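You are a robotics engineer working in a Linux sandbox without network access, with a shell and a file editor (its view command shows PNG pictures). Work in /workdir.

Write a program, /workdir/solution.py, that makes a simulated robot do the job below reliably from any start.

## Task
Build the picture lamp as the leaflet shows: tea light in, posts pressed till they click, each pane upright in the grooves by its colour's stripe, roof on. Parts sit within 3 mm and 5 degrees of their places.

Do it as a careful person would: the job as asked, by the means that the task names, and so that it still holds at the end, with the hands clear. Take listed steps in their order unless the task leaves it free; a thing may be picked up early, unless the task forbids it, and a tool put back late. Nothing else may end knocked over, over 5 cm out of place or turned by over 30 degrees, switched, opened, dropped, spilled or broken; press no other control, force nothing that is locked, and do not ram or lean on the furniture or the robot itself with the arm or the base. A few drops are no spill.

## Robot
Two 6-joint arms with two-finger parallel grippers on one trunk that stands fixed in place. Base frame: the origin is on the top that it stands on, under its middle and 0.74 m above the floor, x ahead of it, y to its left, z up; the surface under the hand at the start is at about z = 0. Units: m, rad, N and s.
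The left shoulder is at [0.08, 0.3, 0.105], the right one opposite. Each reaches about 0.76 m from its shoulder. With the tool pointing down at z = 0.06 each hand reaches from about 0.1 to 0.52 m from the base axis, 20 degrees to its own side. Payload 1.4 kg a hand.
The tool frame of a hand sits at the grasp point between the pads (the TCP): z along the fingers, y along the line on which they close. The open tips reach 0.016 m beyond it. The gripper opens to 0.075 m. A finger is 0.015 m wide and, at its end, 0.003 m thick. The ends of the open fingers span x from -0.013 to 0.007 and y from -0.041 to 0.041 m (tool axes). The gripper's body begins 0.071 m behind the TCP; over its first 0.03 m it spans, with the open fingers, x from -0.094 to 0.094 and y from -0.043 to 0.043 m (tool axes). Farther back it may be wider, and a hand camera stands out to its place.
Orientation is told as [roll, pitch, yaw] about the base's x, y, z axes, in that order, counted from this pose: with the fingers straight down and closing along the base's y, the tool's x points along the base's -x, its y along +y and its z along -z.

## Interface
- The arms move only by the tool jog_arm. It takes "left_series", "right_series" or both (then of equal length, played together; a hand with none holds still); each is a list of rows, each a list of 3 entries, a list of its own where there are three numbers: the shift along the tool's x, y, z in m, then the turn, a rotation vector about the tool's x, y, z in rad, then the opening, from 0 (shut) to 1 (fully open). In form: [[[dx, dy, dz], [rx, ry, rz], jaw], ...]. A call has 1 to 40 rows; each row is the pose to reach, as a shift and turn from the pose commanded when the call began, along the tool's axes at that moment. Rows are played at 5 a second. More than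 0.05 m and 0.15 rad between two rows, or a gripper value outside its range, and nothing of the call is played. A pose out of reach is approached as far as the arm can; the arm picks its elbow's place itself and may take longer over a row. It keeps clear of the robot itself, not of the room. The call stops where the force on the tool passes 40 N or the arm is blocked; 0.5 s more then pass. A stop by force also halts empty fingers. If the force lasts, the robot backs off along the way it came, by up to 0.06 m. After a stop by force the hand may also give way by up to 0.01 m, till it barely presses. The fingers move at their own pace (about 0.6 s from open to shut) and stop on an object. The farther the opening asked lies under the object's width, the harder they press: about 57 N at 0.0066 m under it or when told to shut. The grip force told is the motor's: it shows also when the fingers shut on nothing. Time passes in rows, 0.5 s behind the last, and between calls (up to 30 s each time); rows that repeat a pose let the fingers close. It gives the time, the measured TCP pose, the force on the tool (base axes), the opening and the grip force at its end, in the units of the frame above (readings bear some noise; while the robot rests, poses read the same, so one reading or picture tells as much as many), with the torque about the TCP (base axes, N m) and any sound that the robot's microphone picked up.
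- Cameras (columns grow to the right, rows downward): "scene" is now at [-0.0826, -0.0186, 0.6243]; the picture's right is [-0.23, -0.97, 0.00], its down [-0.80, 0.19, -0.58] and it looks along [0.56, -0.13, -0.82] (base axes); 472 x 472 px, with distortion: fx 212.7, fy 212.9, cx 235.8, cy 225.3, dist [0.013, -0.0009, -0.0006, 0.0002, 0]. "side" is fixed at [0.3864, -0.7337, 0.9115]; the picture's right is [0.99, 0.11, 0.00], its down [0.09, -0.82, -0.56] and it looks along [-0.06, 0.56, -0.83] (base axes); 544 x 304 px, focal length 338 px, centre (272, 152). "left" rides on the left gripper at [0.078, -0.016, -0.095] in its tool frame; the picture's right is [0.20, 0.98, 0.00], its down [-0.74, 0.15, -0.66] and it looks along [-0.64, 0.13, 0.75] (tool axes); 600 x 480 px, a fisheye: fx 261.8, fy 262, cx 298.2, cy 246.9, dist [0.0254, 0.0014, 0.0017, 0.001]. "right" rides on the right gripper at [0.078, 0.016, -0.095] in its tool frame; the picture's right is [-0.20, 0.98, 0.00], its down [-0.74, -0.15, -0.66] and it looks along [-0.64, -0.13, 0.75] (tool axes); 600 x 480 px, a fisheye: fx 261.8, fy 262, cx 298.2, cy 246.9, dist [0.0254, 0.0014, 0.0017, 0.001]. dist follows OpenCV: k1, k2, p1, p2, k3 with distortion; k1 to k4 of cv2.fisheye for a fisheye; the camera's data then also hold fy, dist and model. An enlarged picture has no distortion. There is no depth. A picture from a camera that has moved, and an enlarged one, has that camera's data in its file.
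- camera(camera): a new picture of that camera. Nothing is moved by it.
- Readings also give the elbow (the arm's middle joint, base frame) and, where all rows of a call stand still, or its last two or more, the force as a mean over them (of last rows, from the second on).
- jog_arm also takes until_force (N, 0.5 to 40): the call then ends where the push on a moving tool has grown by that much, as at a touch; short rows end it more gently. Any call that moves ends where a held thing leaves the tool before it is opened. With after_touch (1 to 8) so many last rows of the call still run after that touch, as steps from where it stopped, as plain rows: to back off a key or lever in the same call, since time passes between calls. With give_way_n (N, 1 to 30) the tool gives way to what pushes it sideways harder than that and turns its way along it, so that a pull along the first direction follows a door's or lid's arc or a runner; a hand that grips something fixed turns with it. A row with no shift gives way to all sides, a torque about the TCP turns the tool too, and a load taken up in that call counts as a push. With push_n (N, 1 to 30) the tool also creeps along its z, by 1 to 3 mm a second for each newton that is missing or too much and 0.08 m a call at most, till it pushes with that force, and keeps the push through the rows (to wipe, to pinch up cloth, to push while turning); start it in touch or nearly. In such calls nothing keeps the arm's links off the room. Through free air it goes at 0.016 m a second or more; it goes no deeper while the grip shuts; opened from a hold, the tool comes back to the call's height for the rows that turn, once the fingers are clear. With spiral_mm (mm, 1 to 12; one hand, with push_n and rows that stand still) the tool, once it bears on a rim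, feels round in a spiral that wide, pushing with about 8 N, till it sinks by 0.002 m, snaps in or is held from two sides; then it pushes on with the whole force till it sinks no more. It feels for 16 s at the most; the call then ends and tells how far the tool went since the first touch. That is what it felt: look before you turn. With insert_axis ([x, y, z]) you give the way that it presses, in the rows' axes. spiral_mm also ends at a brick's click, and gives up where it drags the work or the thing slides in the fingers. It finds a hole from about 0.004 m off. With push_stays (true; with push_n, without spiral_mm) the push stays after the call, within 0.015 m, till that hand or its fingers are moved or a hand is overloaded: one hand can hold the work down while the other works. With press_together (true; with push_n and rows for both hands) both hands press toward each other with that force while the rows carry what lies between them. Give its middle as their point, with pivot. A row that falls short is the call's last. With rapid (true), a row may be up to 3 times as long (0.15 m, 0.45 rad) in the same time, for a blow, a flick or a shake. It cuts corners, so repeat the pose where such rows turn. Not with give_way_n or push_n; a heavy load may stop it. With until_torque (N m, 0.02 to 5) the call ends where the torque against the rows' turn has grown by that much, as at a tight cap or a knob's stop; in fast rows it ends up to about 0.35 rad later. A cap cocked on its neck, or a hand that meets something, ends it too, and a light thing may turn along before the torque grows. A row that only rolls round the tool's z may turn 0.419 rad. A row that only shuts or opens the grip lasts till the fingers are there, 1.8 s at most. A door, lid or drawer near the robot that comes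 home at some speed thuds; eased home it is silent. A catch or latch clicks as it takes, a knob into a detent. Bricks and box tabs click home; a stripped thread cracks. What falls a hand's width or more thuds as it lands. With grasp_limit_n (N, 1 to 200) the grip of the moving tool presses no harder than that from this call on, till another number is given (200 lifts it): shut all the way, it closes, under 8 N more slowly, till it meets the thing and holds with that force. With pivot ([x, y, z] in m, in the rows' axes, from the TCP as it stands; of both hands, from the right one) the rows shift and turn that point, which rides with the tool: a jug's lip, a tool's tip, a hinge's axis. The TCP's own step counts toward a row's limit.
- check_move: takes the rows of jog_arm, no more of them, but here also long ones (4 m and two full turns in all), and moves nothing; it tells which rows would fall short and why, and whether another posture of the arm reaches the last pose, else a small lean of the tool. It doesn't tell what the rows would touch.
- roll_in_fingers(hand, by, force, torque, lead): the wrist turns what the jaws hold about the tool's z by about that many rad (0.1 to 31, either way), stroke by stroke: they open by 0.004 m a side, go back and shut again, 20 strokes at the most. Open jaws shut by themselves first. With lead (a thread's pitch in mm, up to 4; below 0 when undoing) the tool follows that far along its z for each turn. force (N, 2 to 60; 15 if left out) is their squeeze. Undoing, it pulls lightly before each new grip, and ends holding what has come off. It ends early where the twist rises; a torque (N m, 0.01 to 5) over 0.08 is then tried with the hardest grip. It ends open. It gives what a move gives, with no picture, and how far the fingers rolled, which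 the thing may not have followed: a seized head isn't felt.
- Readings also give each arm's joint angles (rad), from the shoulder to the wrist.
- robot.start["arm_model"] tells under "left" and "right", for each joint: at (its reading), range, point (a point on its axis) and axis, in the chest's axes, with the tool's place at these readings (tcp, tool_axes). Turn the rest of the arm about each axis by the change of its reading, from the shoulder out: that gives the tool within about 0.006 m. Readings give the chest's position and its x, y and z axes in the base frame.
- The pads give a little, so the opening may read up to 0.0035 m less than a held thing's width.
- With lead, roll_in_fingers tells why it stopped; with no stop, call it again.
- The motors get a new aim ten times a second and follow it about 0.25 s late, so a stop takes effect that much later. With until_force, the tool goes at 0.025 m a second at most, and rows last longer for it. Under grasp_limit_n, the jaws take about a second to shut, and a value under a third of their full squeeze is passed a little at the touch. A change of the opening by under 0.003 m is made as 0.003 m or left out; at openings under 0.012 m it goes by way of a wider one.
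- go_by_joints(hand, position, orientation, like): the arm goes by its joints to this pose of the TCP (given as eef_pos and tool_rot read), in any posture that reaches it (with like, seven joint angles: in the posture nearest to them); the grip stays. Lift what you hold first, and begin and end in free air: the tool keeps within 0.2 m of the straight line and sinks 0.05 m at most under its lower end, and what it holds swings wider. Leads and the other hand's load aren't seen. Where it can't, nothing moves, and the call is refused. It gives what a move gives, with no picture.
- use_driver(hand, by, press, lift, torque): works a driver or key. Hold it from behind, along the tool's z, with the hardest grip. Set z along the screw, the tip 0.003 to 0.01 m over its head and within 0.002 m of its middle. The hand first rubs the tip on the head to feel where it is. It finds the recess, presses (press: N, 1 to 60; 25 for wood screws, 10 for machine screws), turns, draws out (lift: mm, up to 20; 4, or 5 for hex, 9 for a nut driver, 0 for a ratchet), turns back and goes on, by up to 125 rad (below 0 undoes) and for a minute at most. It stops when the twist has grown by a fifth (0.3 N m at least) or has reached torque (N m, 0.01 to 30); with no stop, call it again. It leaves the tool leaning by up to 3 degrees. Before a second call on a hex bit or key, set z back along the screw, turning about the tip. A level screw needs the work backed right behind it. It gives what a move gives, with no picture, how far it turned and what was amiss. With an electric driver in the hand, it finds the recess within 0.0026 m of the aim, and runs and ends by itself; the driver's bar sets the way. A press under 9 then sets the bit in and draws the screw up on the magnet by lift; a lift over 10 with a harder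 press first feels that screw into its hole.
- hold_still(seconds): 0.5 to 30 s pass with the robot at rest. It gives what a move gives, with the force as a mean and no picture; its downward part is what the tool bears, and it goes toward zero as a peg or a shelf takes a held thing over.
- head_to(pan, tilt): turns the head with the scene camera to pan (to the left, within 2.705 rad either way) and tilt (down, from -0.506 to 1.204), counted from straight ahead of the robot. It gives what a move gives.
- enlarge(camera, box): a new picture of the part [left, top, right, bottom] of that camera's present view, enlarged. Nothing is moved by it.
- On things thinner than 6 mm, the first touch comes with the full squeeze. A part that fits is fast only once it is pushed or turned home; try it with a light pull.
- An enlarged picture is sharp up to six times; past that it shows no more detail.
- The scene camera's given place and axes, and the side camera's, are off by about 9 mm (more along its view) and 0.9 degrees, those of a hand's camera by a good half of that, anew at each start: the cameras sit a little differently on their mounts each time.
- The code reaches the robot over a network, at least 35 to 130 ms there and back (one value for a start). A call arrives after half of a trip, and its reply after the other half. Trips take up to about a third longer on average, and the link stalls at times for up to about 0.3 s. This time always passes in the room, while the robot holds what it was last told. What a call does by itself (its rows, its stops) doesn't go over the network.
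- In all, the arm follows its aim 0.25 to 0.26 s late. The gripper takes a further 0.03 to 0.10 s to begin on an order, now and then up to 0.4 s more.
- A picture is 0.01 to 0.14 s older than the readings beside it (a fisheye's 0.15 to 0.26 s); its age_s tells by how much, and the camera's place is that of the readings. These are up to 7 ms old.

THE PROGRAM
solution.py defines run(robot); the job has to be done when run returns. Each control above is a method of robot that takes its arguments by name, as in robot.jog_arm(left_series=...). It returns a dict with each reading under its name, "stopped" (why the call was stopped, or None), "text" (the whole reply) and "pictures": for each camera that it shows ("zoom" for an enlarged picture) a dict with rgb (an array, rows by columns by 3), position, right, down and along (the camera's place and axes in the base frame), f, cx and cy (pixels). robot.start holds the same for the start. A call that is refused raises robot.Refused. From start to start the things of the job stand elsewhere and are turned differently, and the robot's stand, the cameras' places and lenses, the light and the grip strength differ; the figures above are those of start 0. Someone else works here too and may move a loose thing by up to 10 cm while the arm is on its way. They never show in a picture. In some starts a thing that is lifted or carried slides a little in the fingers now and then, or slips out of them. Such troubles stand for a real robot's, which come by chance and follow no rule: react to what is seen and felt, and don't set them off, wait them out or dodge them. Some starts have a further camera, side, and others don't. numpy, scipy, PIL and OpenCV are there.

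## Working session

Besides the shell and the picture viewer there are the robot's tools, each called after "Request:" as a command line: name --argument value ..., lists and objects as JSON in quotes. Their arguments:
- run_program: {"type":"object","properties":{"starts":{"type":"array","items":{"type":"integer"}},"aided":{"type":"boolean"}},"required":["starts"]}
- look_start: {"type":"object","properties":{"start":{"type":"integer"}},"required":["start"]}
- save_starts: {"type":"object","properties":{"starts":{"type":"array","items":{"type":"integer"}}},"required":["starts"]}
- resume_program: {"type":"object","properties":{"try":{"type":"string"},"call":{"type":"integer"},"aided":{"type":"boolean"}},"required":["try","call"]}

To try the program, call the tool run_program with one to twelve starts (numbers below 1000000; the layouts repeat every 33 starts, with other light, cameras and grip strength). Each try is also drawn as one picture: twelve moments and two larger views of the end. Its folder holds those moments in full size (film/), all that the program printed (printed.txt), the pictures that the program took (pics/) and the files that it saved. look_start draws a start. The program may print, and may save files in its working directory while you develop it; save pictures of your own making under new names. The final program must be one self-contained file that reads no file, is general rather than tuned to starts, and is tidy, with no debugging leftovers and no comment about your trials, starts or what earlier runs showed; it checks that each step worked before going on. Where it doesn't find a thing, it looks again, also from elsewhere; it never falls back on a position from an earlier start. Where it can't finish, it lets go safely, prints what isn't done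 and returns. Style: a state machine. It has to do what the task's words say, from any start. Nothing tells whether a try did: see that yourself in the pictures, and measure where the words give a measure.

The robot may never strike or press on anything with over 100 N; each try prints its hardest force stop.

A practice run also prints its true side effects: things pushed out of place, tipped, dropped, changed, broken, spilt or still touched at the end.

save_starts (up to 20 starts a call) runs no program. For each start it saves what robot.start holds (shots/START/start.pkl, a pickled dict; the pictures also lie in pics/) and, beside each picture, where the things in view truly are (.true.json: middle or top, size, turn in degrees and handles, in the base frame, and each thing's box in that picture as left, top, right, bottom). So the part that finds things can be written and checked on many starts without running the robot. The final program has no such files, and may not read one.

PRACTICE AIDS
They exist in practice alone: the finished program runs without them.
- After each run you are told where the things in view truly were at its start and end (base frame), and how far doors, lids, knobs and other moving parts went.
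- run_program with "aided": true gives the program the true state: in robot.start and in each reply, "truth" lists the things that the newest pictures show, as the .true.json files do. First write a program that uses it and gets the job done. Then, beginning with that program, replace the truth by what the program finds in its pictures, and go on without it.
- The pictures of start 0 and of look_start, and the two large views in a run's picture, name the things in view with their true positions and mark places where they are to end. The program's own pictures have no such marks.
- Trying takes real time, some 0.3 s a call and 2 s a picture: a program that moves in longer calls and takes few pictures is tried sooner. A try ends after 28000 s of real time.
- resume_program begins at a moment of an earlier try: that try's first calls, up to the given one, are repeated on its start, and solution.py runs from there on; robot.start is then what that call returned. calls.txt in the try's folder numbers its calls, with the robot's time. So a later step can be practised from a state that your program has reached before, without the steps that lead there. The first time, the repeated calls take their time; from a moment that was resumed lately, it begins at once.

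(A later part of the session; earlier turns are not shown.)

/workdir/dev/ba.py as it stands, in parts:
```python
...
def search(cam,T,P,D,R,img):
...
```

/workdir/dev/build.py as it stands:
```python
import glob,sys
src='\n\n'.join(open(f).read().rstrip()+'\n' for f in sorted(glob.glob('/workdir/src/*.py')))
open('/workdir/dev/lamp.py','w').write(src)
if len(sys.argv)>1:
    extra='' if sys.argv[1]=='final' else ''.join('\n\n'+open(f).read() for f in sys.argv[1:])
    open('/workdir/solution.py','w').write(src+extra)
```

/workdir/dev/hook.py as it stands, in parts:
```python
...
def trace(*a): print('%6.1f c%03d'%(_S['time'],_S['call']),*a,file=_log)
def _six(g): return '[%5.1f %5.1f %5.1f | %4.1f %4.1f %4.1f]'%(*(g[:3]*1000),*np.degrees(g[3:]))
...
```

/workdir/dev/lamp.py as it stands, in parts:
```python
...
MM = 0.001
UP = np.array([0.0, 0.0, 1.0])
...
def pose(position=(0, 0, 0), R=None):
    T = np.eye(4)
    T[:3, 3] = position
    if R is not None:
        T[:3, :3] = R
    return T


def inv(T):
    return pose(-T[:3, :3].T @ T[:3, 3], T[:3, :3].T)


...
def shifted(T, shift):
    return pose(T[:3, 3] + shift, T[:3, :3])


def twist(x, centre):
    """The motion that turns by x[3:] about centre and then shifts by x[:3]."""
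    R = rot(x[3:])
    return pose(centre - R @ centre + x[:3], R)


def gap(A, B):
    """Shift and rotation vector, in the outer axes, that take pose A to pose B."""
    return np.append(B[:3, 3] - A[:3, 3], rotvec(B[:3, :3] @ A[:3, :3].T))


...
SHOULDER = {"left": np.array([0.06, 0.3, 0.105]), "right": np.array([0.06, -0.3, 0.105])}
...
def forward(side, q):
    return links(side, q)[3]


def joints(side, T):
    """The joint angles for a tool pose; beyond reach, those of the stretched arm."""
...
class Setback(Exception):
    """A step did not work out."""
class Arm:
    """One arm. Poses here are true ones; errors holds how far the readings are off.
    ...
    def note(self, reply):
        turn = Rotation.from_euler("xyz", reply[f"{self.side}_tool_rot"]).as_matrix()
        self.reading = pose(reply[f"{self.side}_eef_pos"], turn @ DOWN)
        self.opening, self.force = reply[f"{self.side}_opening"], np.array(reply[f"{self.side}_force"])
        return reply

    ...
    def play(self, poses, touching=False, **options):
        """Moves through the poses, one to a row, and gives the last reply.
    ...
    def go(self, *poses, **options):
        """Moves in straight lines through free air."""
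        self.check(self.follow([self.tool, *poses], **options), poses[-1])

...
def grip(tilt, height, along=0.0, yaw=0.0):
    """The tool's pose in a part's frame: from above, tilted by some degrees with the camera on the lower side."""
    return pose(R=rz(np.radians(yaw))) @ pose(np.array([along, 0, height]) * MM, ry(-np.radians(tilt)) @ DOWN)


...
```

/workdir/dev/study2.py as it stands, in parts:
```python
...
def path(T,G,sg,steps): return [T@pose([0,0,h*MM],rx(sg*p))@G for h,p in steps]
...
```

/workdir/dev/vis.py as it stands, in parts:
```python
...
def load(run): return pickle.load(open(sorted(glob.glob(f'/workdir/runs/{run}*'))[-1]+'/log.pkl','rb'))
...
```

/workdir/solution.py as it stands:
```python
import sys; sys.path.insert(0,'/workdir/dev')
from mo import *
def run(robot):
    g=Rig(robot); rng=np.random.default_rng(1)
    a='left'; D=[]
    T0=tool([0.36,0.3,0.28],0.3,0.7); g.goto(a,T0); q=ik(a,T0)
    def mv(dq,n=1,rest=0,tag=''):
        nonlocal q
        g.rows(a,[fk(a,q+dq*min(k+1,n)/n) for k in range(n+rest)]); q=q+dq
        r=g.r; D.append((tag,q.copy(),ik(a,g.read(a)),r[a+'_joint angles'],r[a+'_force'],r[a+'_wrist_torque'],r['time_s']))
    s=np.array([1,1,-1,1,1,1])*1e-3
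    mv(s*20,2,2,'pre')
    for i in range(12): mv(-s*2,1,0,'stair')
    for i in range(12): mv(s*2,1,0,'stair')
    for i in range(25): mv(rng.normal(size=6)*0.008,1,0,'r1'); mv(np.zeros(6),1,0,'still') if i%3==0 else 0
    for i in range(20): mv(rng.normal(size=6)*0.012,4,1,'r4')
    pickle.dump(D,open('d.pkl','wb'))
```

```bash
cd /workdir && cat dev/exp2.py && cat > dev/t.py <<'E'
import sys,pickle; sys.path.insert(0,'/workdir/dev')
from lamp import *
np.set_printoptions(precision=3,suppress=True,linewidth=200)
for s in (32,8):
    d=pickle.load(open(f'runs/013_start{s}/d.pkl','rb'))
    print(len(d),[ (type(x).__name__,np.shape(x)) for x in d[0]])
    L=[];TAU=[]
    for tag,qc,qr,qj,F,M,t in d:
        T=forward('left',qr); J=np.stack([gap(T,forward('left',qr+e))/1e-6 for e in np.eye(6)*1e-6],1)
        L.append(qc-qr); TAU.append(-J.T@np.append(F,M))
    L=np.array(L);TAU=np.array(TAU)
    for j in range(6):
        A=np.column_stack([L[:,j],np.ones(len(L))]); c,res,_,_=np.linalg.lstsq(A,TAU[:,j],rcond=None)
        print(j,c,'resid',np.std(TAU[:,j]-A@c).round(3),'tau sd',TAU[:,j].std().round(3),'lag sd',L[:,j].std().round(4))
E
python3 dev/t.py; grep -n "press\|eased" runs/012_start*/trace.txt | head -60
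```

```text
def run(robot):
    job=Job(robot)
    for arm in job.arms:
        trace('calibrated',arm.calibrate(),_six(gap(arm.given_mount,arm.mount)))
        q=arm.posture
        way=[q,np.array([q[0],-0.25,1.75,1.45,0,0]),np.array([q[0]*.5,-0.6,1.75,1.1,0,0]),PARK]
        arm.go(*(forward(arm.side,a+(b-a)*t) for a,b in itertools.pairwise(way) for t in np.linspace(0,1,11)[1:]),rest=0)
    arm=min(job.arms,key=lambda a:norm(SHOULDER[a.side]-job.lamp.T[:3,3]))
    d=job.lamp.T[:3,3]-SHOULDER[arm.side]; yaw=np.degrees(np.arctan2(d[1],d[0]))
    T=pose(job.lamp.T[:3,3]+unit(d*[1,1,0])*0.04)@grip(30,210,0,yaw+20)
    arm.travel(joints(arm.side,T),job.room(arm))
    job.locate(arm,job.lamp); job.measure(arm,job.lamp)
    out=open('o.txt','w',buffering=1); data=[]
    cmd=arm.reading.copy(); first=None; errors=arm.errors.copy()
    def mv(d,n=1,rest=2):
        nonlocal cmd,first
        rows=[[(cmd[:3,:3].T@np.array(d)*MM*min(k+1,n)/n).tolist(),[0,0,0],1.0] for k in range(n+rest)]
        arm.note(robot.jog_arm(**{arm.side+'_series':rows})); cmd=shifted(cmd,np.array(d)*MM)
        p=arm.picture(apply(job.lamp.T,job.lamp.shape.box*1.1))
        f=Fit([p],arm.camera,job.lamp.bodies(),[.01]*3+[.05]*3,arm.hand_bodies(),(16,10,6,4,3,2,2))
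        true=inv(f.motion)@arm.tool; foot=pose(arm.tool[:3,:3].T@[0,0,-0.085])
        print('%-18s'%f'{d}/{n}+{rest}','%.2f'%f.support,'read-cmd',_six(gap(cmd@foot,arm.reading@foot)),'true-read',_six(gap(arm.tool@foot,true@foot)),'dq',np.round((joints(arm.side,true)-arm.posture)*1000).astype(int),file=out)
    mv([0,0,0]); mv([0,0,0])
    for d,n in [([0,0,-30],3),([0,0,-6],2),([0,0,-6],2),([0,0,3],1),([0,0,-3],1),([2,0,0],1),([2,0,0],1),([-2,0,0],1),([-2,0,0],1),([0,2,0],1),([0,2,0],1),([0,-2,0],1),([0,-2,0],1),([1,0,0],1),([0,1,0],1),([-1,0,0],1),([0,-1,0],1),([0,0,-3],1),([0,0,-3],1),([0,0,-3],1),([0,0,-15],3),([0,0,-20],3),([0,0,-20],3),([0,0,20],3),([0,0,-20],3)]: mv(d,n)
79 [('str', ()), ('ndarray', (6,)), ('ndarray', (6,)), ('list', (7,)), ('list', (3,)), ('list', (3,)), ('float', ())]
0 [5.552 0.012] resid 0.262 tau sd 0.263 lag sd 0.0028
1 [30.216 -0.204] resid 0.461 tau sd 0.471 lag sd 0.0031
2 [-6.63  -0.279] resid 1.057 tau sd 1.057 lag sd 0.004
3 [-21.347  -0.128] resid 0.709 tau sd 0.715 lag sd 0.0044
4 [-3.805 -0.01 ] resid 0.141 tau sd 0.142 lag sd 0.0055
5 [ 4.658 -0.009] resid 0.062 tau sd 0.066 lag sd 0.0049
79 [('str', ()), ('ndarray', (6,)), ('ndarray', (6,)), ('list', (7,)), ('list', (3,)), ('list', (3,)), ('float', ())]
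0 [-3.108 -0.044] resid 0.238 tau sd 0.238 lag sd 0.0033
1 [ 6.751 -0.119] resid 0.518 tau sd 0.518 lag sd 0.0032
2 [ 1.118 -0.17 ] resid 1.158 tau sd 1.158 lag sd 0.004
3 [-25.135  -0.075] resid 0.767 tau sd 0.774 lag sd 0.0041
4 [-1.581  0.017] resid 0.132 tau sd 0.132 lag sd 0.0052
5 [ 2.359 -0.017] resid 0.059 tau sd 0.06 lag sd 0.0052
runs/012_start26/trace.txt:94:  75.0 c069 press 2 [ -0.5   0.4   1.4 |  0.2  0.4 -0.2] F [3.3 1.3 2.7] lag [  0.2   0.0   0.6 |  0.3 -0.2  0.2]
runs/012_start26/trace.txt:98:  76.7 c072 press 0 [ -0.6   0.4   1.3 |  0.2  0.4 -0.3] F [2.2 1.1 6.3] lag [  0.1   0.2  -0.9 |  0.2 -0.1  0.3]
runs/012_start26/trace.txt:102:  78.5 c075 press -2 [ -0.6   0.3   1.2 |  0.1  0.3 -0.4] F [ 1.7 -0.5  8.4] lag [  0.2  -0.2  -2.8 |  0.3 -0.1  0.3]
runs/012_start26/trace.txt:106:  80.2 c078 press -4 [ -0.4   0.3   1.2 |  0.3  0.6 -0.6] F [ 1.2 -2.2 12.1] lag [  0.1  -0.8  -4.8 | -0.1 -0.1  0.6]
runs/012_start26/trace.txt:110:  81.9 c081 press -7 [  0.1   0.2   1.1 | -0.1  0.6 -1.0] F [-0.5 -5.  16.2] lag [  0.9  -2.2  -7.4 | -0.7 -0.2  0.6]
runs/012_start26/trace.txt:114:  83.6 c084 press -10 [  0.1  -0.4   0.6 | -0.5  2.9 -0.8] F [-0.9 -4.4 14.3] lag [  1.0  -5.9 -10.7 | -2.0  0.2  0.2]
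runs/012_start26/trace.txt:119:  85.3 c087 press -14 [  1.2  -0.6   0.1 | -0.5  1.7 -0.5] F [ -1.8 -10.6  19.5] lag [  1.2  -4.0 -12.9 | -1.9 -0.4 -0.0]
runs/012_start26/trace.txt:123:  87.0 c090 press -18 [  5.2  -0.1  -4.3 |  1.2 -0.1 -0.7] F [ -2.7 -15.5  22.2] lag [  1.3  -4.0 -13.9 | -2.1 -0.5 -0.2]
runs/012_start26/trace.txt:127:  88.8 c093 press -23 [  5.0  -0.4  -4.7 |  1.2  0.1 -0.9] F [  1.4 -20.2  26.2] lag [  0.2  -5.1 -18.6 | -2.9 -0.9  0.2]
runs/012_start26/trace.txt:131:  90.4 c096 eased [  1.7  -0.0   1.8 |  1.7  1.6 -0.9] F [ 5.   4.4 -0.9] lag [ -2.5  -4.3  -3.0 | -0.8 -0.5  1.0]
runs/012_start26/trace.txt:181: 125.6 c132 press 2 [  2.5  -0.5   5.6 | -0.2  1.5 -0.3] F [-0.3  0.4  3.3] lag [  0.2  -5.1  -4.2 | -1.7 -0.1 -0.5]
runs/012_start26/trace.txt:185: 127.3 c135 press 0 [  0.2  -0.4   1.2 |  0.1  1.1 -0.4] F [0.6 0.2 4.4] lag [ -0.8  -2.1  -1.8 | -0.5 -0.0 -0.6]
runs/012_start26/trace.txt:189: 129.1 c138 press -2 [  0.1  -0.5   1.0 |  0.1  0.1 -0.1] F [-0.7 -2.5 10.2] lag [  0.2  -0.3  -2.7 | -0.2 -0.1 -0.1]
runs/012_start26/trace.txt:193: 130.9 c141 press -4 [  0.2  -0.5   1.0 | -0.3  0.7  0.0] F [-0.2 -5.  12.9] lag [  0.6  -1.3  -4.7 | -0.9 -0.0 -0.1]
runs/012_start26/trace.txt:197: 132.6 c144 press -7 [  0.5  -0.6   0.8 | -0.2  1.1  0.0] F [ 0.1 -7.2 15.8] lag [  0.1  -2.5  -7.5 | -1.2 -0.2 -0.1]
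runs/012_start26/trace.txt:201: 134.3 c147 press -10 [  1.6  -0.4   0.2 | -0.1  1.1  0.5] F [ 0.1 -7.4 17.2] lag [  0.2  -4.7 -10.1 | -1.9 -0.7 -0.3]
runs/012_start26/trace.txt:205: 136.1 c150 press -14 [  1.4  -0.4  -0.7 | -0.2  2.7  0.2] F [ -0.1 -10.1  17.8] lag [  1.0  -5.2 -10.9 | -2.2 -0.8 -0.2]
runs/012_start26/trace.txt:209: 137.8 c153 press -18 [  2.7   0.2  -1.4 |  0.6  2.4  0.8] F [ -0.8 -14.4  20.6] lag [  0.8  -6.5 -16.0 | -3.3 -1.1 -0.9]
runs/012_start26/trace.txt:213: 139.5 c156 press -23 [  3.3   0.2  -2.6 |  0.6  1.7  1.0] F [  0.7 -23.   23.1] lag [  1.7  -7.0 -21.0 | -4.2 -1.2 -1.2]
runs/012_start26/trace.txt:217: 141.4 c159 eased [  1.9  -2.3   4.1 | -1.6  2.2  0.4] F [-0.8 -1.3  0.2] lag [ -0.3  -2.3  -3.6 | -1.6  0.7 -0.7]
runs/012_start32/trace.txt:93:  82.6 c069 press 2 [ -0.6   0.3   1.3 | -0.0  0.8 -1.0] F [ 4.3 -2.5  4.1] lag [ -0.2   0.1   0.3 | -0.3  0.0  0.7]
runs/012_start32/trace.txt:97:  84.3 c072 press 0 [ -0.3   0.2   1.0 |  0.0  0.5 -0.4] F [-0.2  0.   4.4] lag [  1.0   0.6  -0.4 | -0.0  0.0  0.4]
runs/012_start32/trace.txt:101:  86.0 c075 press -2 [ -0.1   0.2   0.8 | -0.1 -0.4  0.1] F [ 3.2 -0.2  8.2] lag [  0.7   0.1  -2.7 |  0.3 -0.1  0.2]
runs/012_start32/trace.txt:105:  87.7 c078 press -4 [ -0.3   0.3   0.7 |  0.0  0.2  0.0] F [-3.4  4.7  7. ] lag [ -0.2   0.1  -4.1 |  0.3  0.1  0.1]
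runs/012_start32/trace.txt:110:  89.5 c081 press -7 [ -0.7  -0.0  -0.0 | -0.3  1.2 -0.0] F [2.6 0.8 9.8] lag [ -1.3   2.4  -6.3 |  0.8  0.2  0.0]
runs/012_start32/trace.txt:114:  91.2 c084 press -10 [ -0.8   0.0   0.3 | -0.0  0.3  0.1] F [ 0.8  2.7 13.5] lag [ -0.5   1.3  -9.5 |  1.1  0.1  0.2]
runs/012_start32/trace.txt:118:  92.9 c087 press -14 [ -0.7   0.1  -0.0 | -0.3 -0.0 -0.1] F [-2.   7.4 19. ] lag [ -0.0   0.4 -13.0 |  1.1  0.2 -0.1]
runs/012_start32/trace.txt:122:  94.6 c090 press -18 [ -1.0   0.1   0.1 | -0.2 -0.0 -0.1] F [-4.2 11.7 23.3] lag [ -0.4   0.5 -17.0 |  1.7  0.0  0.1]
runs/012_start32/trace.txt:126:  96.3 c093 press -23 [  1.3  -0.0  -0.1 |  0.3 -0.8  0.3] F [-5.8 12.3 21.8] lag [ -2.6   5.6 -22.3 |  3.4  0.9  0.6]
runs/012_start32/trace.txt:130:  98.0 c096 eased [  0.3  -0.1   0.3 |  0.3  0.2  0.4] F [-7.3  8.1  2.3] lag [  0.2   0.8  -4.2 |  0.7  0.0  0.1]
runs/012_start32/trace.txt:180: 135.8 c132 press 2 [  1.0   3.1  11.6 |  1.1 -0.4  0.2] F [ 0.5 -0.6 15.2] lag [ -0.8  -0.3  -8.9 |  0.0  1.2 -0.1]
runs/012_start32/trace.txt:184: 137.6 c135 press 0 [  1.2   3.2  11.7 |  1.0 -0.0  0.3] F [ 0.   1.5 17.6] lag [ -1.6   0.9 -11.1 |  0.6  1.4 -0.2]
runs/012_start32/trace.txt:188: 139.4 c138 press -2 [  5.3   3.1  12.4 |  0.9 -0.2  0.4] F [-0.5  2.8 17.2] lag [ -2.4   4.7 -13.2 |  1.3  1.5 -0.1]
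runs/012_start32/trace.txt:192: 141.1 c141 press -4 [ 11.3   3.2  12.9 |  1.5 -0.6 -0.6] F [ 0.4 -0.5 15.8] lag [ -5.5   9.5 -15.4 |  2.7  2.0 -0.0]
runs/012_start32/trace.txt:196: 142.9 c144 press -7 [ 20.3   3.6   9.3 |  1.4 -2.7 -0.5] F [-0.7 -1.  16.5] lag [ -6.7  15.5 -17.9 |  3.9  2.5  0.6]
runs/012_start32/trace.txt:200: 144.8 c147 press -10 [ 21.2   3.4   8.6 |  1.0 -3.3 -0.8] F [-0.1 -0.5 14.4] lag [ -6.4  16.1 -18.8 |  4.4  2.3  0.7]
runs/012_start32/trace.txt:204: 146.6 c150 press -14 [ 22.9   3.3   7.5 |  0.9 -2.5 -1.4] F [-1.4 -1.2 14.5] lag [ -7.0  18.3 -21.6 |  5.2  2.4  0.8]
runs/012_start32/trace.txt:208: 148.4 c153 press -18 [ 32.1   3.3   5.8 |  0.9 -5.5 -0.5] F [-1.1 -3.1 13.9] lag [ -7.6  21.4 -24.1 |  6.2  2.8  1.1]
runs/012_start32/trace.txt:212: 150.2 c156 press -23 [ 36.8   2.4   4.9 |  0.7 -7.3 -1.7] F [ 0.1 -4.  14.7] lag [ -7.7  24.8 -26.8 |  7.1  2.8  1.3]
runs/012_start32/trace.txt:216: 152.1 c159 eased [  5.8   0.6   1.0 |  0.1 -0.8 -0.2] F [-3.7  2.6 -0.5] lag [ -2.5   6.8  -5.0 |  1.7  0.4  0.4]
```

```bash
cd /workdir && cat > dev/t.py <<'E'
import sys,pickle,re,glob; sys.path.insert(0,'/workdir/dev')
from lamp import *
np.set_printoptions(precision=1,suppress=True,linewidth=200)
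A=[];b=[]
for run in glob.glob('runs/012_start*'):
    looks=[];f=open(run+'/looks.pkl','rb')
    try:
        while 1: looks.append(pickle.load(f))
    except EOFError: pass
    n=0
    for line in open(run+'/trace.txt'):
        if ' kf ' in line: n+=1
        if re.search(r'c\d+ (press|eased|slid|straight|dipped)',line):
            side,_,q,*_=looks[n-1]
            F=np.array(re.search(r'F \[(.*?)\]',line)[1].split(),float)
            lag=np.array(re.findall(r'-?\d+\.\d',line.split('lag')[1]),float); lag[:3]/=1000; lag[3:]=np.radians(lag[3:])
            T=forward(side,q); J=np.stack([gap(T,forward(side,q+e))/1e-6 for e in np.eye(6)*1e-6],1)
            dq=joints(side,twist(lag,T[:3,3])@T)-q
            A.append((-np.linalg.inv(J.T)*dq)[:3]); b.append(F)
A=np.vstack(A);b=np.concatenate(b)
K,*_=np.linalg.lstsq(A,b,rcond=None); print(K,np.std(b-A@K),np.std(b),len(b)); print(np.sqrt(np.diag(np.linalg.inv(A.T@A)))*np.std(b-A@K))
E
python3 dev/t.py
```

```text
[202.7 222.3  83.7 -27.6 -44.2 -78.2] 5.363816139715716 7.882586510894171 174
[86.6 18.6  9.9  6.1 30.2 29.3]
```

View /workdir/start0/pics/000_scene.png

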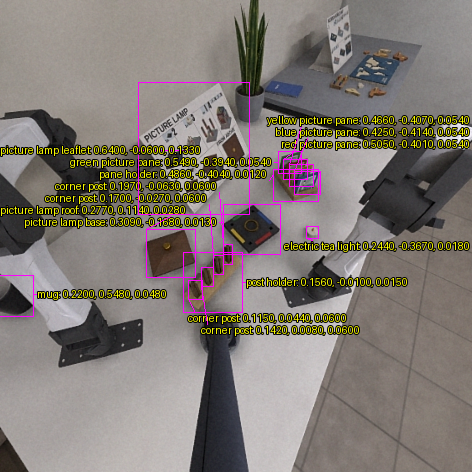

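```bash
cd /workdir && head -5 runs/012_start26/calls.txt | cut -c1-200; cat > dev/exp3.py <<'E'
def run(robot):
    import pickle
    arm=Arm(robot,'right'); data=[]
    p=arm.reading[:3,3]; d=p-SHOULDER['right']; yaw=np.degrees(np.arctan2(d[1],d[0]))
    T0=pose([*p[:2],0])@grip(30,40,0,yaw+25)
    arm.jaw=0; arm.go(shifted(T0,UP*0.08),T0)
    def rec(tag,r):
        data.append((tag,joints('right',arm.command),joints('right',arm.reading),r.get('right_mean force') or r['right_force'],r['right_wrist_torque'],r['time_s']))
        trace(tag,'F',np.array(data[-1][3]),'z %.1f'%(arm.reading[2,3]*1000),'lag',_six(gap(arm.reading,arm.command)))
    z=0
    while z<70:
        z+=3; r=arm.play([shifted(T0,-UP*z*MM)]*2,touching=True); rec('down',r)
        if arm.reading[2,3]-arm.command[2,3]>0.009: break
    T1=shifted(T0,-UP*z*MM)
    for k in range(3): rec('hold',arm.note(robot.hold_still(seconds=2)))
    for k in range(3): rec('rows',arm.play([T1]*8,touching=True))
    q=joints('right',T1)
    for j in range(6):
        for s in (1,2,0,-1,-2,0):
            dq=np.zeros(6); dq[j]=s*[.008,.008,.008,.015,.02,.03][j]
            rec(f'j{j} {s}',arm.play([forward('right',q+dq)]*2,touching=True))
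    arm.go(T0)
    pickle.dump(data,open('d.pkl','wb'))
E
python3 dev/build.py dev/exp3.py dev/hook.py
```

```text
1 0.2 s enlarge
2 4.8 s jog_arm
3 5.0 s enlarge
4 9.5 s jog_arm
5 14.6 s jog_arm
```

Request:
run_program --starts '[2]'

```text
start 2: the program crashed; ended at 43 s after 39 calls; force stops 21, the hardest at 65 N; side effects: none; picture: runs/014_start2/film.png
truly, at the start (base frame, m): picture lamp base middle [0.394, 0.323, 0.013], turned 164.0 degrees; electric tea light middle [0.142, 0.273, 0.018], turned 175.0 degrees; red picture pane middle [0.326, 0.082, 0.054], turned -96.0 degrees; blue picture pane middle [0.245, 0.091, 0.054], turned -96.0 degrees; green picture pane middle [0.371, 0.077, 0.054], turned -96.0 degrees; yellow picture pane middle [0.287, 0.086, 0.054], turned -96.0 degrees; picture lamp roof middle [0.461, 0.645, 0.028], turned -67.0 degrees; corner post middle [0.319, 0.682, 0.06], turned -131.0 degrees; corner post middle [0.289, 0.648, 0.06], turned -131.0 degrees; corner post middle [0.26, 0.614, 0.06], turned -131.0 degrees; corner post middle [0.23, 0.58, 0.06], turned -131.0 degrees; snake plant middle [0.598, -0.282, 0.25], turned -74.0 degrees; picture lamp leaflet middle [0.645, 0.313, 0.133], turned -94.0 degrees; pane holder middle [0.307, 0.084, 0.012], turned -96.0 degrees; post holder middle [0.275, 0.631, 0.015], turned -131.0 degrees
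truly, at the end (base frame, m): picture lamp base middle [0.394, 0.323, 0.013], turned 164.0 degrees; electric tea light middle [0.142, 0.273, 0.018], turned 175.0 degrees; red picture pane middle [0.326, 0.082, 0.054], turned -96.0 degrees; blue picture pane middle [0.245, 0.091, 0.054], turned -96.0 degrees; green picture pane middle [0.371, 0.077, 0.054], turned -96.0 degrees; yellow picture pane middle [0.287, 0.086, 0.054], turned -96.0 degrees; picture lamp roof middle [0.461, 0.645, 0.028], turned -67.0 degrees; corner post middle [0.319, 0.682, 0.06], turned -131.0 degrees; corner post middle [0.289, 0.648, 0.06], turned -131.0 degrees; corner post middle [0.26, 0.614, 0.06], turned -131.0 degrees; corner post middle [0.23, 0.58, 0.06], turned -131.0 degrees; snake plant middle [0.598, -0.282, 0.25], turned -74.0 degrees; picture lamp leaflet middle [0.645, 0.313, 0.133], turned -94.0 degrees; pane holder middle [0.307, 0.084, 0.012], turned -96.0 degrees; post holder middle [0.275, 0.631, 0.015], turned -131.0 degrees
Traceback (most recent call last):
  File "solution.py", line 1119, in run
    try: _run(_Robot(robot))
         ~~~~^^^^^^^^^^^^^^^
  File "solution.py", line 1058, in run
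    rec(f'j{j} {s}',arm.play([forward('right',q+dq)]*2,touching=True))
                    ~~~~~~~~^^^^^^^^^^^^^^^^^^^^^^^^^^^^^^^^^^^^^^^^^
  File "solution.py", line 835, in play
    reply = self.note(self.robot.jog_arm(**{f"{self.side}_series": rows}, **options))
                      ~~~~~~~~~~~~~~~~~~^^^^^^^^^^^^^^^^^^^^^^^^^^^^^^^^^^^^^^^^^^^^
  File "solution.py", line 1075, in g
    r=f(**k); _S['call']+=1; _S['time']=r.get('time_s',_S['time'])
Refused: row 1 steps farther than a row can; nothing moved
```

```bash
cd /workdir && cut -c1-220 runs/014_start2/trace.txt | head -70
```

```text
   4.6 c002 down F [0.5 2.4 1.8] z 38.0 lag [ -0.2   0.8  -1.0 |  0.0 -0.3  0.3]
   5.5 c003 down F [-1.1 -0.2  2. ] z 34.9 lag [  0.4   1.2  -0.9 | -0.0 -0.3  0.2]
   6.5 c004 down F [0.  0.  1.7] z 31.7 lag [ -0.4   0.6  -0.7 |  0.0 -0.3  0.1]
   7.5 c005 down F [-0.5 -0.6  0.7] z 28.7 lag [ -0.9   0.6  -0.7 |  0.0 -0.3  0.1]
   8.5 c006 down F [0.1 0.6 1.8] z 25.2 lag [ -1.1   1.0  -0.2 |  0.0 -0.3  0.2]
   9.5 c007 down F [-0.5 -0.8  2.3] z 22.7 lag [ -0.6   0.8  -0.7 |  0.0 -0.3  0.2]
  10.5 c008 down F [-0.2 -0.2  1.6] z 19.3 lag [ -0.3   0.4  -0.3 |  0.0 -0.3  0.1]
  11.4 c009 down F [1.1 0.2 1.3] z 16.6 lag [  0.2   0.7  -0.6 |  0.0 -0.3  0.1]
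  12.4 c010 down F [-1.9 -0.1  4.3] z 15.3 lag [  0.3   0.7  -2.3 |  0.0 -0.3  0.1]
  13.4 c011 down F [-2.9 -1.8 16.4] z 14.5 lag [  0.8   0.1  -4.5 | -0.2 -0.3 -0.0]
  14.4 c012 down F [-7.7 -3.2 23.7] z 13.1 lag [  1.2  -0.0  -6.1 | -0.3 -0.4 -0.0]
  15.4 c013 down F [-6.4 -3.6 24.9] z 10.8 lag [  1.9   0.2  -6.8 | -0.5 -0.5 -0.0]
  16.4 c014 down F [-10.7  -5.2  35.3] z 9.2 lag [  3.1   0.2  -8.2 | -0.5 -0.7 -0.1]
  17.3 c015    jog right 2 {} F [-7.9, -2.9, 16.6] open 0.0007 {'stopped': 'stopped in row 2 (right hand): the force on the tool passed ', 'stops so far': '1, the hardest at 45 N'}
  17.3 c015 down F [-7.9 -2.9 16.6] z 14.4 lag [  0.0   0.0   0.0 |  0.0  0.0  0.0]
  18.3 c016    jog right 2 {} F [-5.3, -2.0, 8.2] open 0.0003 {'stopped': 'stopped in row 2 (right hand): the force on the tool passed ', 'stops so far': '2, the hardest at 48 N'}
  18.3 c016 down F [-5.3 -2.   8.2] z 14.8 lag [  0.0   0.0   0.0 |  0.0  0.0  0.0]
  19.2 c017    jog right 2 {} F [-6.6, -1.6, 8.7] open 0.0003 {'stopped': 'stopped in row 2 (right hand): the force on the tool passed ', 'stops so far': '3, the hardest at 62 N'}
  19.2 c017 down F [-6.6 -1.6  8.7] z 14.7 lag [  0.0   0.0   0.0 |  0.0  0.0  0.0]
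  20.1 c018    jog right 2 {} F [-6.0, -2.3, 9.0] open 0.0 {'stopped': 'stopped in row 2 (right hand): the force on the tool passed ', 'stops so far': '4, the hardest at 62 N'}
  20.1 c018 down F [-6.  -2.3  9. ] z 14.8 lag [  0.0   0.0   0.0 |  0.0  0.0  0.0]
  21.1 c019    jog right 2 {} F [-5.5, -0.6, 4.1] open 0.0 {'stopped': 'stopped in row 2 (right hand): the force on the tool passed ', 'stops so far': '5, the hardest at 62 N'}
  21.1 c019 down F [-5.5 -0.6  4.1] z 15.1 lag [  0.0   0.0   0.0 |  0.0  0.0  0.0]
  22.0 c020    jog right 2 {} F [-5.8, -1.0, 3.7] open 0.0 {'stopped': 'stopped in row 2 (right hand): the force on the tool passed ', 'stops so far': '6, the hardest at 62 N'}
  22.0 c020 down F [-5.8 -1.   3.7] z 15.1 lag [  0.0   0.0   0.0 |  0.0  0.0  0.0]
  22.9 c021    jog right 2 {} F [-5.7, -1.2, 4.0] open 0.0 {'stopped': 'stopped in row 2 (right hand): the force on the tool passed ', 'stops so far': '7, the hardest at 62 N'}
  22.9 c021 down F [-5.7 -1.2  4. ] z 15.1 lag [  0.0   0.0   0.0 |  0.0  0.0  0.0]
  23.8 c022    jog right 2 {} F [-7.0, -1.4, 5.4] open 0.0 {'stopped': 'stopped in row 2 (right hand): the force on the tool passed ', 'stops so far': '8, the hardest at 62 N'}
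  23.8 c022 down F [-7.  -1.4  5.4] z 15.1 lag [  0.0   0.0   0.0 |  0.0  0.0  0.0]
  24.6 c023    jog right 2 {} F [-2.9, -1.5, 4.6] open 0.0 {'stopped': 'stopped in row 2 (right hand): the force on the tool passed ', 'stops so far': '9, the hardest at 62 N'}
  24.6 c023 down F [-2.9 -1.5  4.6] z 15.1 lag [  0.0   0.0   0.0 |  0.0  0.0  0.0]
  25.5 c024    jog right 2 {} F [2.5, -1.3, 4.1] open 0.0 {'stopped': 'stopped in row 2 (right hand): the force on the tool passed ', 'stops so far': '10, the hardest at 62 N'}
  25.5 c024 down F [ 2.5 -1.3  4.1] z 15.3 lag [  0.0   0.0   0.0 |  0.0  0.0  0.0]
  26.7 c025    jog right 2 {} F [-3.4, -0.5, 5.4] open 0.0 {'stopped': 'stopped in row 2 (right hand): the force on the tool passed ', 'stops so far': '11, the hardest at 63 N'}
  26.7 c025 down F [-3.4 -0.5  5.4] z 15.1 lag [  0.0   0.0   0.0 |  0.0  0.0  0.0]
  29.2 c026 hold F [ 3.6 -0.5  2.6] z 15.6 lag [ -0.2   0.0  -0.5 |  0.0  0.2  0.1]
  31.8 c027 hold F [ 3.5 -0.8  2.8] z 15.6 lag [ -0.2   0.0  -0.5 |  0.0  0.2  0.1]
  34.4 c028 hold F [ 3.5 -0.8  2.9] z 15.6 lag [ -0.2   0.0  -0.5 |  0.0  0.2  0.1]
  35.3 c029    jog right 8 {} F [-4.0, -1.4, 3.5] open 0.0 {'stopped': 'stopped in row 2 (right hand): the force on the tool passed ', 'stops so far': '12, the hardest at 63 N'}
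  35.3 c029 rows F [-4.  -1.4  3.5] z 15.3 lag [  0.0   0.0   0.0 |  0.0  0.0  0.0]
  36.2 c030    jog right 8 {} F [-4.3, -2.0, 2.0] open 0.0 {'stopped': 'stopped in row 2 (right hand): the force on the tool passed ', 'stops so far': '13, the hardest at 63 N'}
  36.2 c030 rows F [-4.3 -2.   2. ] z 15.3 lag [  0.0   0.0   0.0 |  0.0  0.0  0.0]
  37.1 c031    jog right 8 {} F [-6.5, -1.7, 4.4] open 0.0 {'stopped': 'stopped in row 2 (right hand): the force on the tool passed ', 'stops so far': '14, the hardest at 63 N'}
  37.1 c031 rows F [-6.5 -1.7  4.4] z 15.3 lag [  0.0   0.0   0.0 |  0.0  0.0  0.0]
  37.9 c032    jog right 2 {} F [1.6, -0.1, 4.4] open 0.0 {'stopped': 'stopped in row 2 (right hand): the force on the tool passed ', 'stops so far': '15, the hardest at 63 N'}
  37.9 c032 j0 1 F [ 1.6 -0.1  4.4] z 15.4 lag [  0.0   0.0   0.0 |  0.0  0.0  0.0]
  38.8 c033    jog right 2 {} F [1.9, -1.1, 4.8] open 0.0 {'stopped': 'stopped in row 2 (right hand): the force on the tool passed ', 'stops so far': '16, the hardest at 63 N'}
  38.8 c033 j0 2 F [ 1.9 -1.1  4.8] z 15.3 lag [  0.0   0.0   0.0 |  0.0  0.0  0.0]
  39.7 c034    jog right 2 {} F [-5.6, -1.7, 4.5] open 0.0 {'stopped': 'stopped in row 2 (right hand): the force on the tool passed ', 'stops so far': '17, the hardest at 65 N'}
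  39.7 c034 j0 0 F [-5.6 -1.7  4.5] z 15.1 lag [  0.0   0.0   0.0 |  0.0  0.0  0.0]
  40.6 c035    jog right 2 {} F [-4.8, -1.1, 5.0] open 0.0 {'stopped': 'stopped in row 2 (right hand): the force on the tool passed ', 'stops so far': '18, the hardest at 65 N'}
  40.6 c035 j0 -1 F [-4.8 -1.1  5. ] z 15.1 lag [  0.0   0.0   0.0 |  0.0  0.0  0.0]
  41.5 c036    jog right 2 {} F [-4.4, -1.5, 2.8] open 0.0 {'stopped': 'stopped in row 2 (right hand): the force on the tool passed ', 'stops so far': '19, the hardest at 65 N'}
  41.5 c036 j0 -2 F [-4.4 -1.5  2.8] z 15.3 lag [  0.0   0.0   0.0 |  0.0  0.0  0.0]
  42.4 c037    jog right 2 {} F [-6.3, -1.9, 4.3] open 0.0 {'stopped': 'stopped in row 2 (right hand): the force on the tool passed ', 'stops so far': '20, the hardest at 65 N'}
  42.4 c037 j0 0 F [-6.3 -1.9  4.3] z 15.3 lag [  0.0   0.0   0.0 |  0.0  0.0  0.0]
  43.2 c038    jog right 2 {} F [2.7, -0.5, 4.7] open 0.0 {'stopped': 'stopped in row 2 (right hand): the force on the tool passed ', 'stops so far': '21, the hardest at 65 N'}
  43.2 c038 j1 1 F [ 2.7 -0.5  4.7] z 15.3 lag [  0.0   0.0   0.0 |  0.0  0.0  0.0]
  43.2 c038 cpu 0.10287875400000002
```

```bash
cd /workdir
cat > dev/exp3.py <<'E'
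def run(robot):
    import pickle
    arm=Arm(robot,'right'); data=[]
    p=arm.reading[:3,3]; d=p-SHOULDER['right']; yaw=np.degrees(np.arctan2(d[1],d[0]))
    T0=pose([*p[:2],0])@grip(30,34,0,yaw+25)
    arm.jaw=0; arm.go(shifted(T0,UP*0.08),T0)
    def rec(tag,r):
        data.append((tag,joints('right',arm.command),joints('right',arm.reading),r.get('right_mean force') or r['right_force'],r['right_wrist_torque'],r['time_s']))
        trace(tag,'F',np.array(data[-1][3]),'z %.1f'%(arm.reading[2,3]*1000),'lag',_six(gap(arm.reading,arm.command)))
        pickle.dump(data,open('d.pkl','wb'))
        if r['stopped']: raise Setback('stop')
    try:
        for z in range(2,36,2):
            rec('down',arm.play([shifted(T0,-UP*z*MM)]*2,touching=True))
            if arm.force[2]>14: break
        T1=shifted(T0,-UP*z*MM)
        for k in range(2): rec('hold',arm.note(robot.hold_still(seconds=2)))
        for k in range(2): rec('rows',arm.play([T1]*8,touching=True))
        q=joints('right',T1)
        for j in range(6):
            for s in (1,2,0,-1,-2,0):
                dq=np.zeros(6); dq[j]=s*[.006,.005,.006,.008,.012,.03][j]
                rec(f'j{j} {s}',arm.play([forward('right',q+dq)]*2,touching=True))
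    except Setback: pass
    arm.go(T0)
E
python3 dev/build.py dev/exp3.py dev/hook.py
```

```text
(no output)
```

Request:
run_program --starts '[2]'

```text
start 2: the program ran to its end; ended at 62 s after 54 calls; force stops 0; side effects: none; picture: runs/015_start2/film.png
truly, at the start (base frame, m): picture lamp base middle [0.394, 0.323, 0.013], turned 164.0 degrees; electric tea light middle [0.142, 0.273, 0.018], turned 175.0 degrees; red picture pane middle [0.326, 0.082, 0.054], turned -96.0 degrees; blue picture pane middle [0.245, 0.091, 0.054], turned -96.0 degrees; green picture pane middle [0.371, 0.077, 0.054], turned -96.0 degrees; yellow picture pane middle [0.287, 0.086, 0.054], turned -96.0 degrees; picture lamp roof middle [0.461, 0.645, 0.028], turned -67.0 degrees; corner post middle [0.319, 0.682, 0.06], turned -131.0 degrees; corner post middle [0.289, 0.648, 0.06], turned -131.0 degrees; corner post middle [0.26, 0.614, 0.06], turned -131.0 degrees; corner post middle [0.23, 0.58, 0.06], turned -131.0 degrees; snake plant middle [0.598, -0.282, 0.25], turned -74.0 degrees; picture lamp leaflet middle [0.645, 0.313, 0.133], turned -94.0 degrees; pane holder middle [0.307, 0.084, 0.012], turned -96.0 degrees; post holder middle [0.275, 0.631, 0.015], turned -131.0 degrees
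truly, at the end (base frame, m): picture lamp base middle [0.394, 0.323, 0.013], turned 164.0 degrees; electric tea light middle [0.142, 0.273, 0.018], turned 175.0 degrees; red picture pane middle [0.326, 0.082, 0.054], turned -96.0 degrees; blue picture pane middle [0.245, 0.091, 0.054], turned -96.0 degrees; green picture pane middle [0.371, 0.077, 0.054], turned -96.0 degrees; yellow picture pane middle [0.287, 0.086, 0.054], turned -96.0 degrees; picture lamp roof middle [0.461, 0.645, 0.028], turned -67.0 degrees; corner post middle [0.319, 0.682, 0.06], turned -131.0 degrees; corner post middle [0.289, 0.648, 0.06], turned -131.0 degrees; corner post middle [0.26, 0.614, 0.06], turned -131.0 degrees; corner post middle [0.23, 0.58, 0.06], turned -131.0 degrees; snake plant middle [0.598, -0.282, 0.25], turned -74.0 degrees; picture lamp leaflet middle [0.645, 0.313, 0.133], turned -94.0 degrees; pane holder middle [0.307, 0.084, 0.012], turned -96.0 degrees; post holder middle [0.275, 0.631, 0.015], turned -131.0 degrees
```

```bash
cd /workdir && cat > dev/t.py <<'E'
import sys,pickle; sys.path.insert(0,'/workdir/dev')
from lamp import *
np.set_printoptions(precision=1,suppress=True,linewidth=200)
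d=pickle.load(open('runs/015_start2/d.pkl','rb'))
L=[];TAU=[]
for tag,qc,qr,F,M,t in d:
    T=forward('right',qr); J=np.stack([gap(T,forward('right',qr+e))/1e-6 for e in np.eye(6)*1e-6],1)
    L.append(qc-qr); TAU.append(-J.T@np.append(F,M))
    print('%-6s'%tag,'F',np.array(F),'lag',(L[-1]*1000).round().astype(int),'tau',TAU[-1])
L=np.array(L);TAU=np.array(TAU); print(qr)
for j in range(6):
    A=np.column_stack([L[:,j],np.ones(len(L))]); c,res,_,_=np.linalg.lstsq(A,TAU[:,j],rcond=None)
    print(j,c,'resid',np.std(TAU[:,j]-A@c).round(3),'tau sd',TAU[:,j].std().round(3),'lag sd',L[:,j].std().round(4))
E
python3 dev/t.py
```

```text
down   F [0.5 2.  1.8] lag [  0  -1   8 -11  -5  -5] tau [-0.6  0.5  0.7  0.2  0.3 -0.1]
down   F [0.  1.8 2.3] lag [ 2  0  4 -9 -5 -3] tau [-0.5  0.7  0.8  0.2  0.3 -0.1]
down   F [-0.9 -0.1  2.5] lag [-1 -3  7 -8 -4 -2] tau [-0.   0.7  0.4 -0.1  0.  -0. ]
down   F [ 0.8 -0.5  2.6] lag [ -1  -3   8 -10  -4  -2] tau [ 0.3  0.8  1.   0.3 -0.1 -0. ]
down   F [-0.2  0.3  1.7] lag [  1  -5  11 -10  -5  -4] tau [-0.1  0.5  0.4  0.   0.1 -0.1]
down   F [-0.3 -0.9  2.2] lag [  0  -3  11 -14  -5  -3] tau [ 0.3  0.6  0.4 -0.  -0.1 -0. ]
down   F [0.  0.1 1.4] lag [ 0 -4  7 -8 -5 -3] tau [ 0.   0.4  0.4  0.  -0.  -0.1]
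down   F [-0.4 -0.7  1.6] lag [  0  -1   7 -13  -4  -3] tau [ 0.2  0.4  0.2 -0.1 -0.1 -0. ]
down   F [0.4 0.5 2.5] lag [  0   1   8 -14  -5  -3] tau [-0.1  0.8  0.9  0.3  0.  -0. ]
down   F [-0.6 -0.8  3.1] lag [ -2   2   8 -14  -4  -3] tau [ 0.2  1.   0.7  0.1 -0.   0. ]
down   F [-2.2 -1.3  9.9] lag [  0   4  13 -23  -3  -3] tau [ 0.3  2.9  2.1  0.2 -0.   0. ]
down   F [-4.5 -3.  15.8] lag [  1  11   9 -20   3  -3] tau [0.5 4.6 2.9 0.  0.1 0. ]
hold   F [-7.1 -3.  13.8] lag [  1  11   9 -21   3  -3] tau [ 0.4  3.7  1.4 -0.7  0.1 -0.1]
hold   F [-6.9 -2.6 13.8] lag [  1  11   9 -21   3  -3] tau [ 0.3  3.7  1.5 -0.6  0.1 -0. ]
rows   F [-7.2 -2.6 13.8] lag [  1  11   9 -21   3  -3] tau [ 0.3  3.7  1.4 -0.7  0.1 -0.1]
rows   F [-6.9 -2.7 14. ] lag [  1  11   9 -21   3  -3] tau [ 0.3  3.8  1.6 -0.6  0.1 -0. ]
j0 1   F [-7.2 -3.1 14.5] lag [  4  11  10 -22  -1  -4] tau [ 0.4  4.   1.6 -0.7  0.1 -0.1]
j0 2   F [-3.5 -4.7 15.4] lag [  6  11  10 -22  -7  -4] tau [ 1.2  4.5  3.   0.1 -0.3  0.1]
j0 0   F [-8.  -1.4 13.6] lag [ -3  10  10 -22  -5  -3] tau [-0.2  3.5  1.  -1.   0.3 -0.2]
j0 -1  F [-6.4 -2.4 16. ] lag [ -1   9  10 -22   7  -3] tau [ 0.2  4.4  2.2 -0.5  0.1 -0. ]
j0 -2  F [-3.6 -0.2 13.7] lag [  0   9  11 -23  11  -4] tau [-0.3  3.9  2.7  0.1  0.4 -0. ]
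j0 0   F [-4.5 -3.2 17.7] lag [  4   9   9 -18   9  -6] tau [0.6 5.2 3.5 0.2 0.1 0. ]
j1 1   F [-3.8 -5.2 19.5] lag [  3  16   4 -14   8  -5] tau [ 1.4  5.6  4.   0.2 -0.3  0.1]
j1 2   F [-6.6 -4.8 23.3] lag [  1  20   4 -15   4  -6] tau [0.9 6.7 4.3 0.  0.  0.1]
j1 0   F [-8.  -4.3 20.1] lag [  2   9   9 -20   5  -5] tau [ 0.7  5.7  2.9 -0.5  0.  -0. ]
j1 -1  F [-1.5 -1.  13.5] lag [  3  10   4 -15   5  -4] tau [ 0.3  4.   3.3  0.5  0.1 -0.1]
j1 -2  F [-3.7 -2.   9.2] lag [  3   5   5 -17   5  -4] tau [ 0.4  2.5  1.2 -0.3  0.  -0.1]
j1 0   F [-4.  -2.7 18.2] lag [  1  14   4 -15   3  -5] tau [ 0.6  5.2  3.6  0.1  0.  -0.1]
j2 1   F [-5.9 -1.7 17.8] lag [ 3 17  5 -9  4 -7] tau [ 0.1  5.   3.  -0.2  0.3 -0.1]
j2 2   F [-6.7 -2.3 21.1] lag [ 4 16 10 -8  8 -4] tau [ 0.2  6.   3.7 -0.1  0.3 -0.1]
j2 0   F [-7.6 -2.7 12.8] lag [  3  13   5 -15   7  -6] tau [ 0.3  3.3  0.9 -0.9  0.1 -0.2]
j2 -1  F [-6.3 -3.7 13.4] lag [  2  10   5 -22   5  -6] tau [ 0.6  3.6  1.5 -0.6 -0.1  0. ]
j2 -2  F [-6.8 -0.9  8.2] lag [  5   7   6 -31   8  -3] tau [-0.2  2.   0.  -1.   0.2 -0.2]
j2 0   F [-7.5 -3.9 15.5] lag [  0   9  11 -23   2  -6] tau [ 0.6  4.2  1.7 -0.7  0.   0. ]
j3 1   F [-7.7 -1.7 14.4] lag [  3  11   9 -13   6  -6] tau [-0.   3.9  1.5 -0.8  0.3 -0.2]
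j3 2   F [-7.2 -3.2 15.9] lag [ 3 10  9 -5  8 -5] tau [ 0.5  4.4  2.  -0.6  0.1 -0.1]
j3 0   F [-7.7 -3.9 16.6] lag [  2  10   9 -20   6  -6] tau [ 0.7  4.5  2.  -0.7  0.  -0.1]
j3 -1  F [-3.  -3.6 16.6] lag [  0  16   2 -20   1  -7] tau [ 0.9  4.8  3.5  0.3 -0.1  0. ]
j3 -2  F [-6.1 -4.5 19.7] lag [ -1  11   9 -36  -1  -7] tau [ 1.   5.7  3.5 -0.1 -0.1 -0. ]
j3 0   F [-8.  -2.5 17.7] lag [  1  11   8 -19   4  -6] tau [ 0.2  4.9  2.3 -0.6  0.2 -0.1]
j4 1   F [-3.7 -2.8 18.2] lag [ -1  14   4 -15   9  -7] tau [ 0.6  5.3  3.8  0.3  0.1 -0. ]
j4 2   F [-8.7 -1.  15.2] lag [  5  10  10 -22  24  -6] tau [-0.3  4.1  1.4 -0.9  0.4 -0.2]
j4 0   F [-6.2 -2.4 14.3] lag [  2   9  11 -22   4  -7] tau [ 0.3  3.9  1.8 -0.5  0.1 -0.1]
j4 -1  F [-6.2 -4.3 13.9] lag [  3   8  12 -24  -5  -5] tau [ 0.9  3.8  1.6 -0.6 -0.2 -0. ]
j4 -2  F [-3.  -4.9 15.4] lag [  3  12   6 -17 -16  -5] tau [ 1.4  4.4  3.1  0.1 -0.4 -0. ]
j4 0   F [-5.  -1.  14.6] lag [  5  12   6 -17   9  -4] tau [-0.1  4.2  2.5 -0.1  0.3 -0.1]
j5 1   F [-6.2 -3.2 13. ] lag [  6  10   9 -19   9  12] tau [ 0.5  3.4  1.4 -0.7  0.  -0. ]
j5 2   F [-2.4 -2.8 14.5] lag [  5  10   9 -17   1  12] tau [ 0.6  4.3  3.2  0.3 -0.   0.1]
j5 0   F [-2.9 -3.7 16.1] lag [  2  12   5 -15   3 -14] tau [ 1.   4.7  3.4  0.2 -0.2 -0. ]
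j5 -1  F [-6.3 -1.9 13.2] lag [  3  11   8 -20  10 -16] tau [ 0.1  3.6  1.6 -0.5  0.2 -0.1]
j5 -2  F [-6.6 -1.4 13.7] lag [  2   9  11 -26  12 -20] tau [-0.   3.6  1.5 -0.8  0.2 -0.2]
j5 0   F [-4.3 -1.7 16.1] lag [  2  13   4 -14   7   2] tau [0.1 4.6 3.  0.  0.2 0. ]
[ 0.2  0.1  2.2  0.4 -0.2 -0.4]
0 [37.6  0.3] resid 0.432 tau sd 0.439 lag sd 0.0021
1 [270.3   1.3] resid 0.62 tau sd 1.652 lag sd 0.0057
2 [-148.2    3.2] resid 1.066 tau sd 1.129 lag sd 0.0025
3 [30.8  0.3] resid 0.387 tau sd 0.426 lag sd 0.0058
4 [13.8  0. ] resid 0.139 tau sd 0.166 lag sd 0.0065
5 [ 5.8 -0. ] resid 0.068 tau sd 0.073 lag sd 0.0046
```

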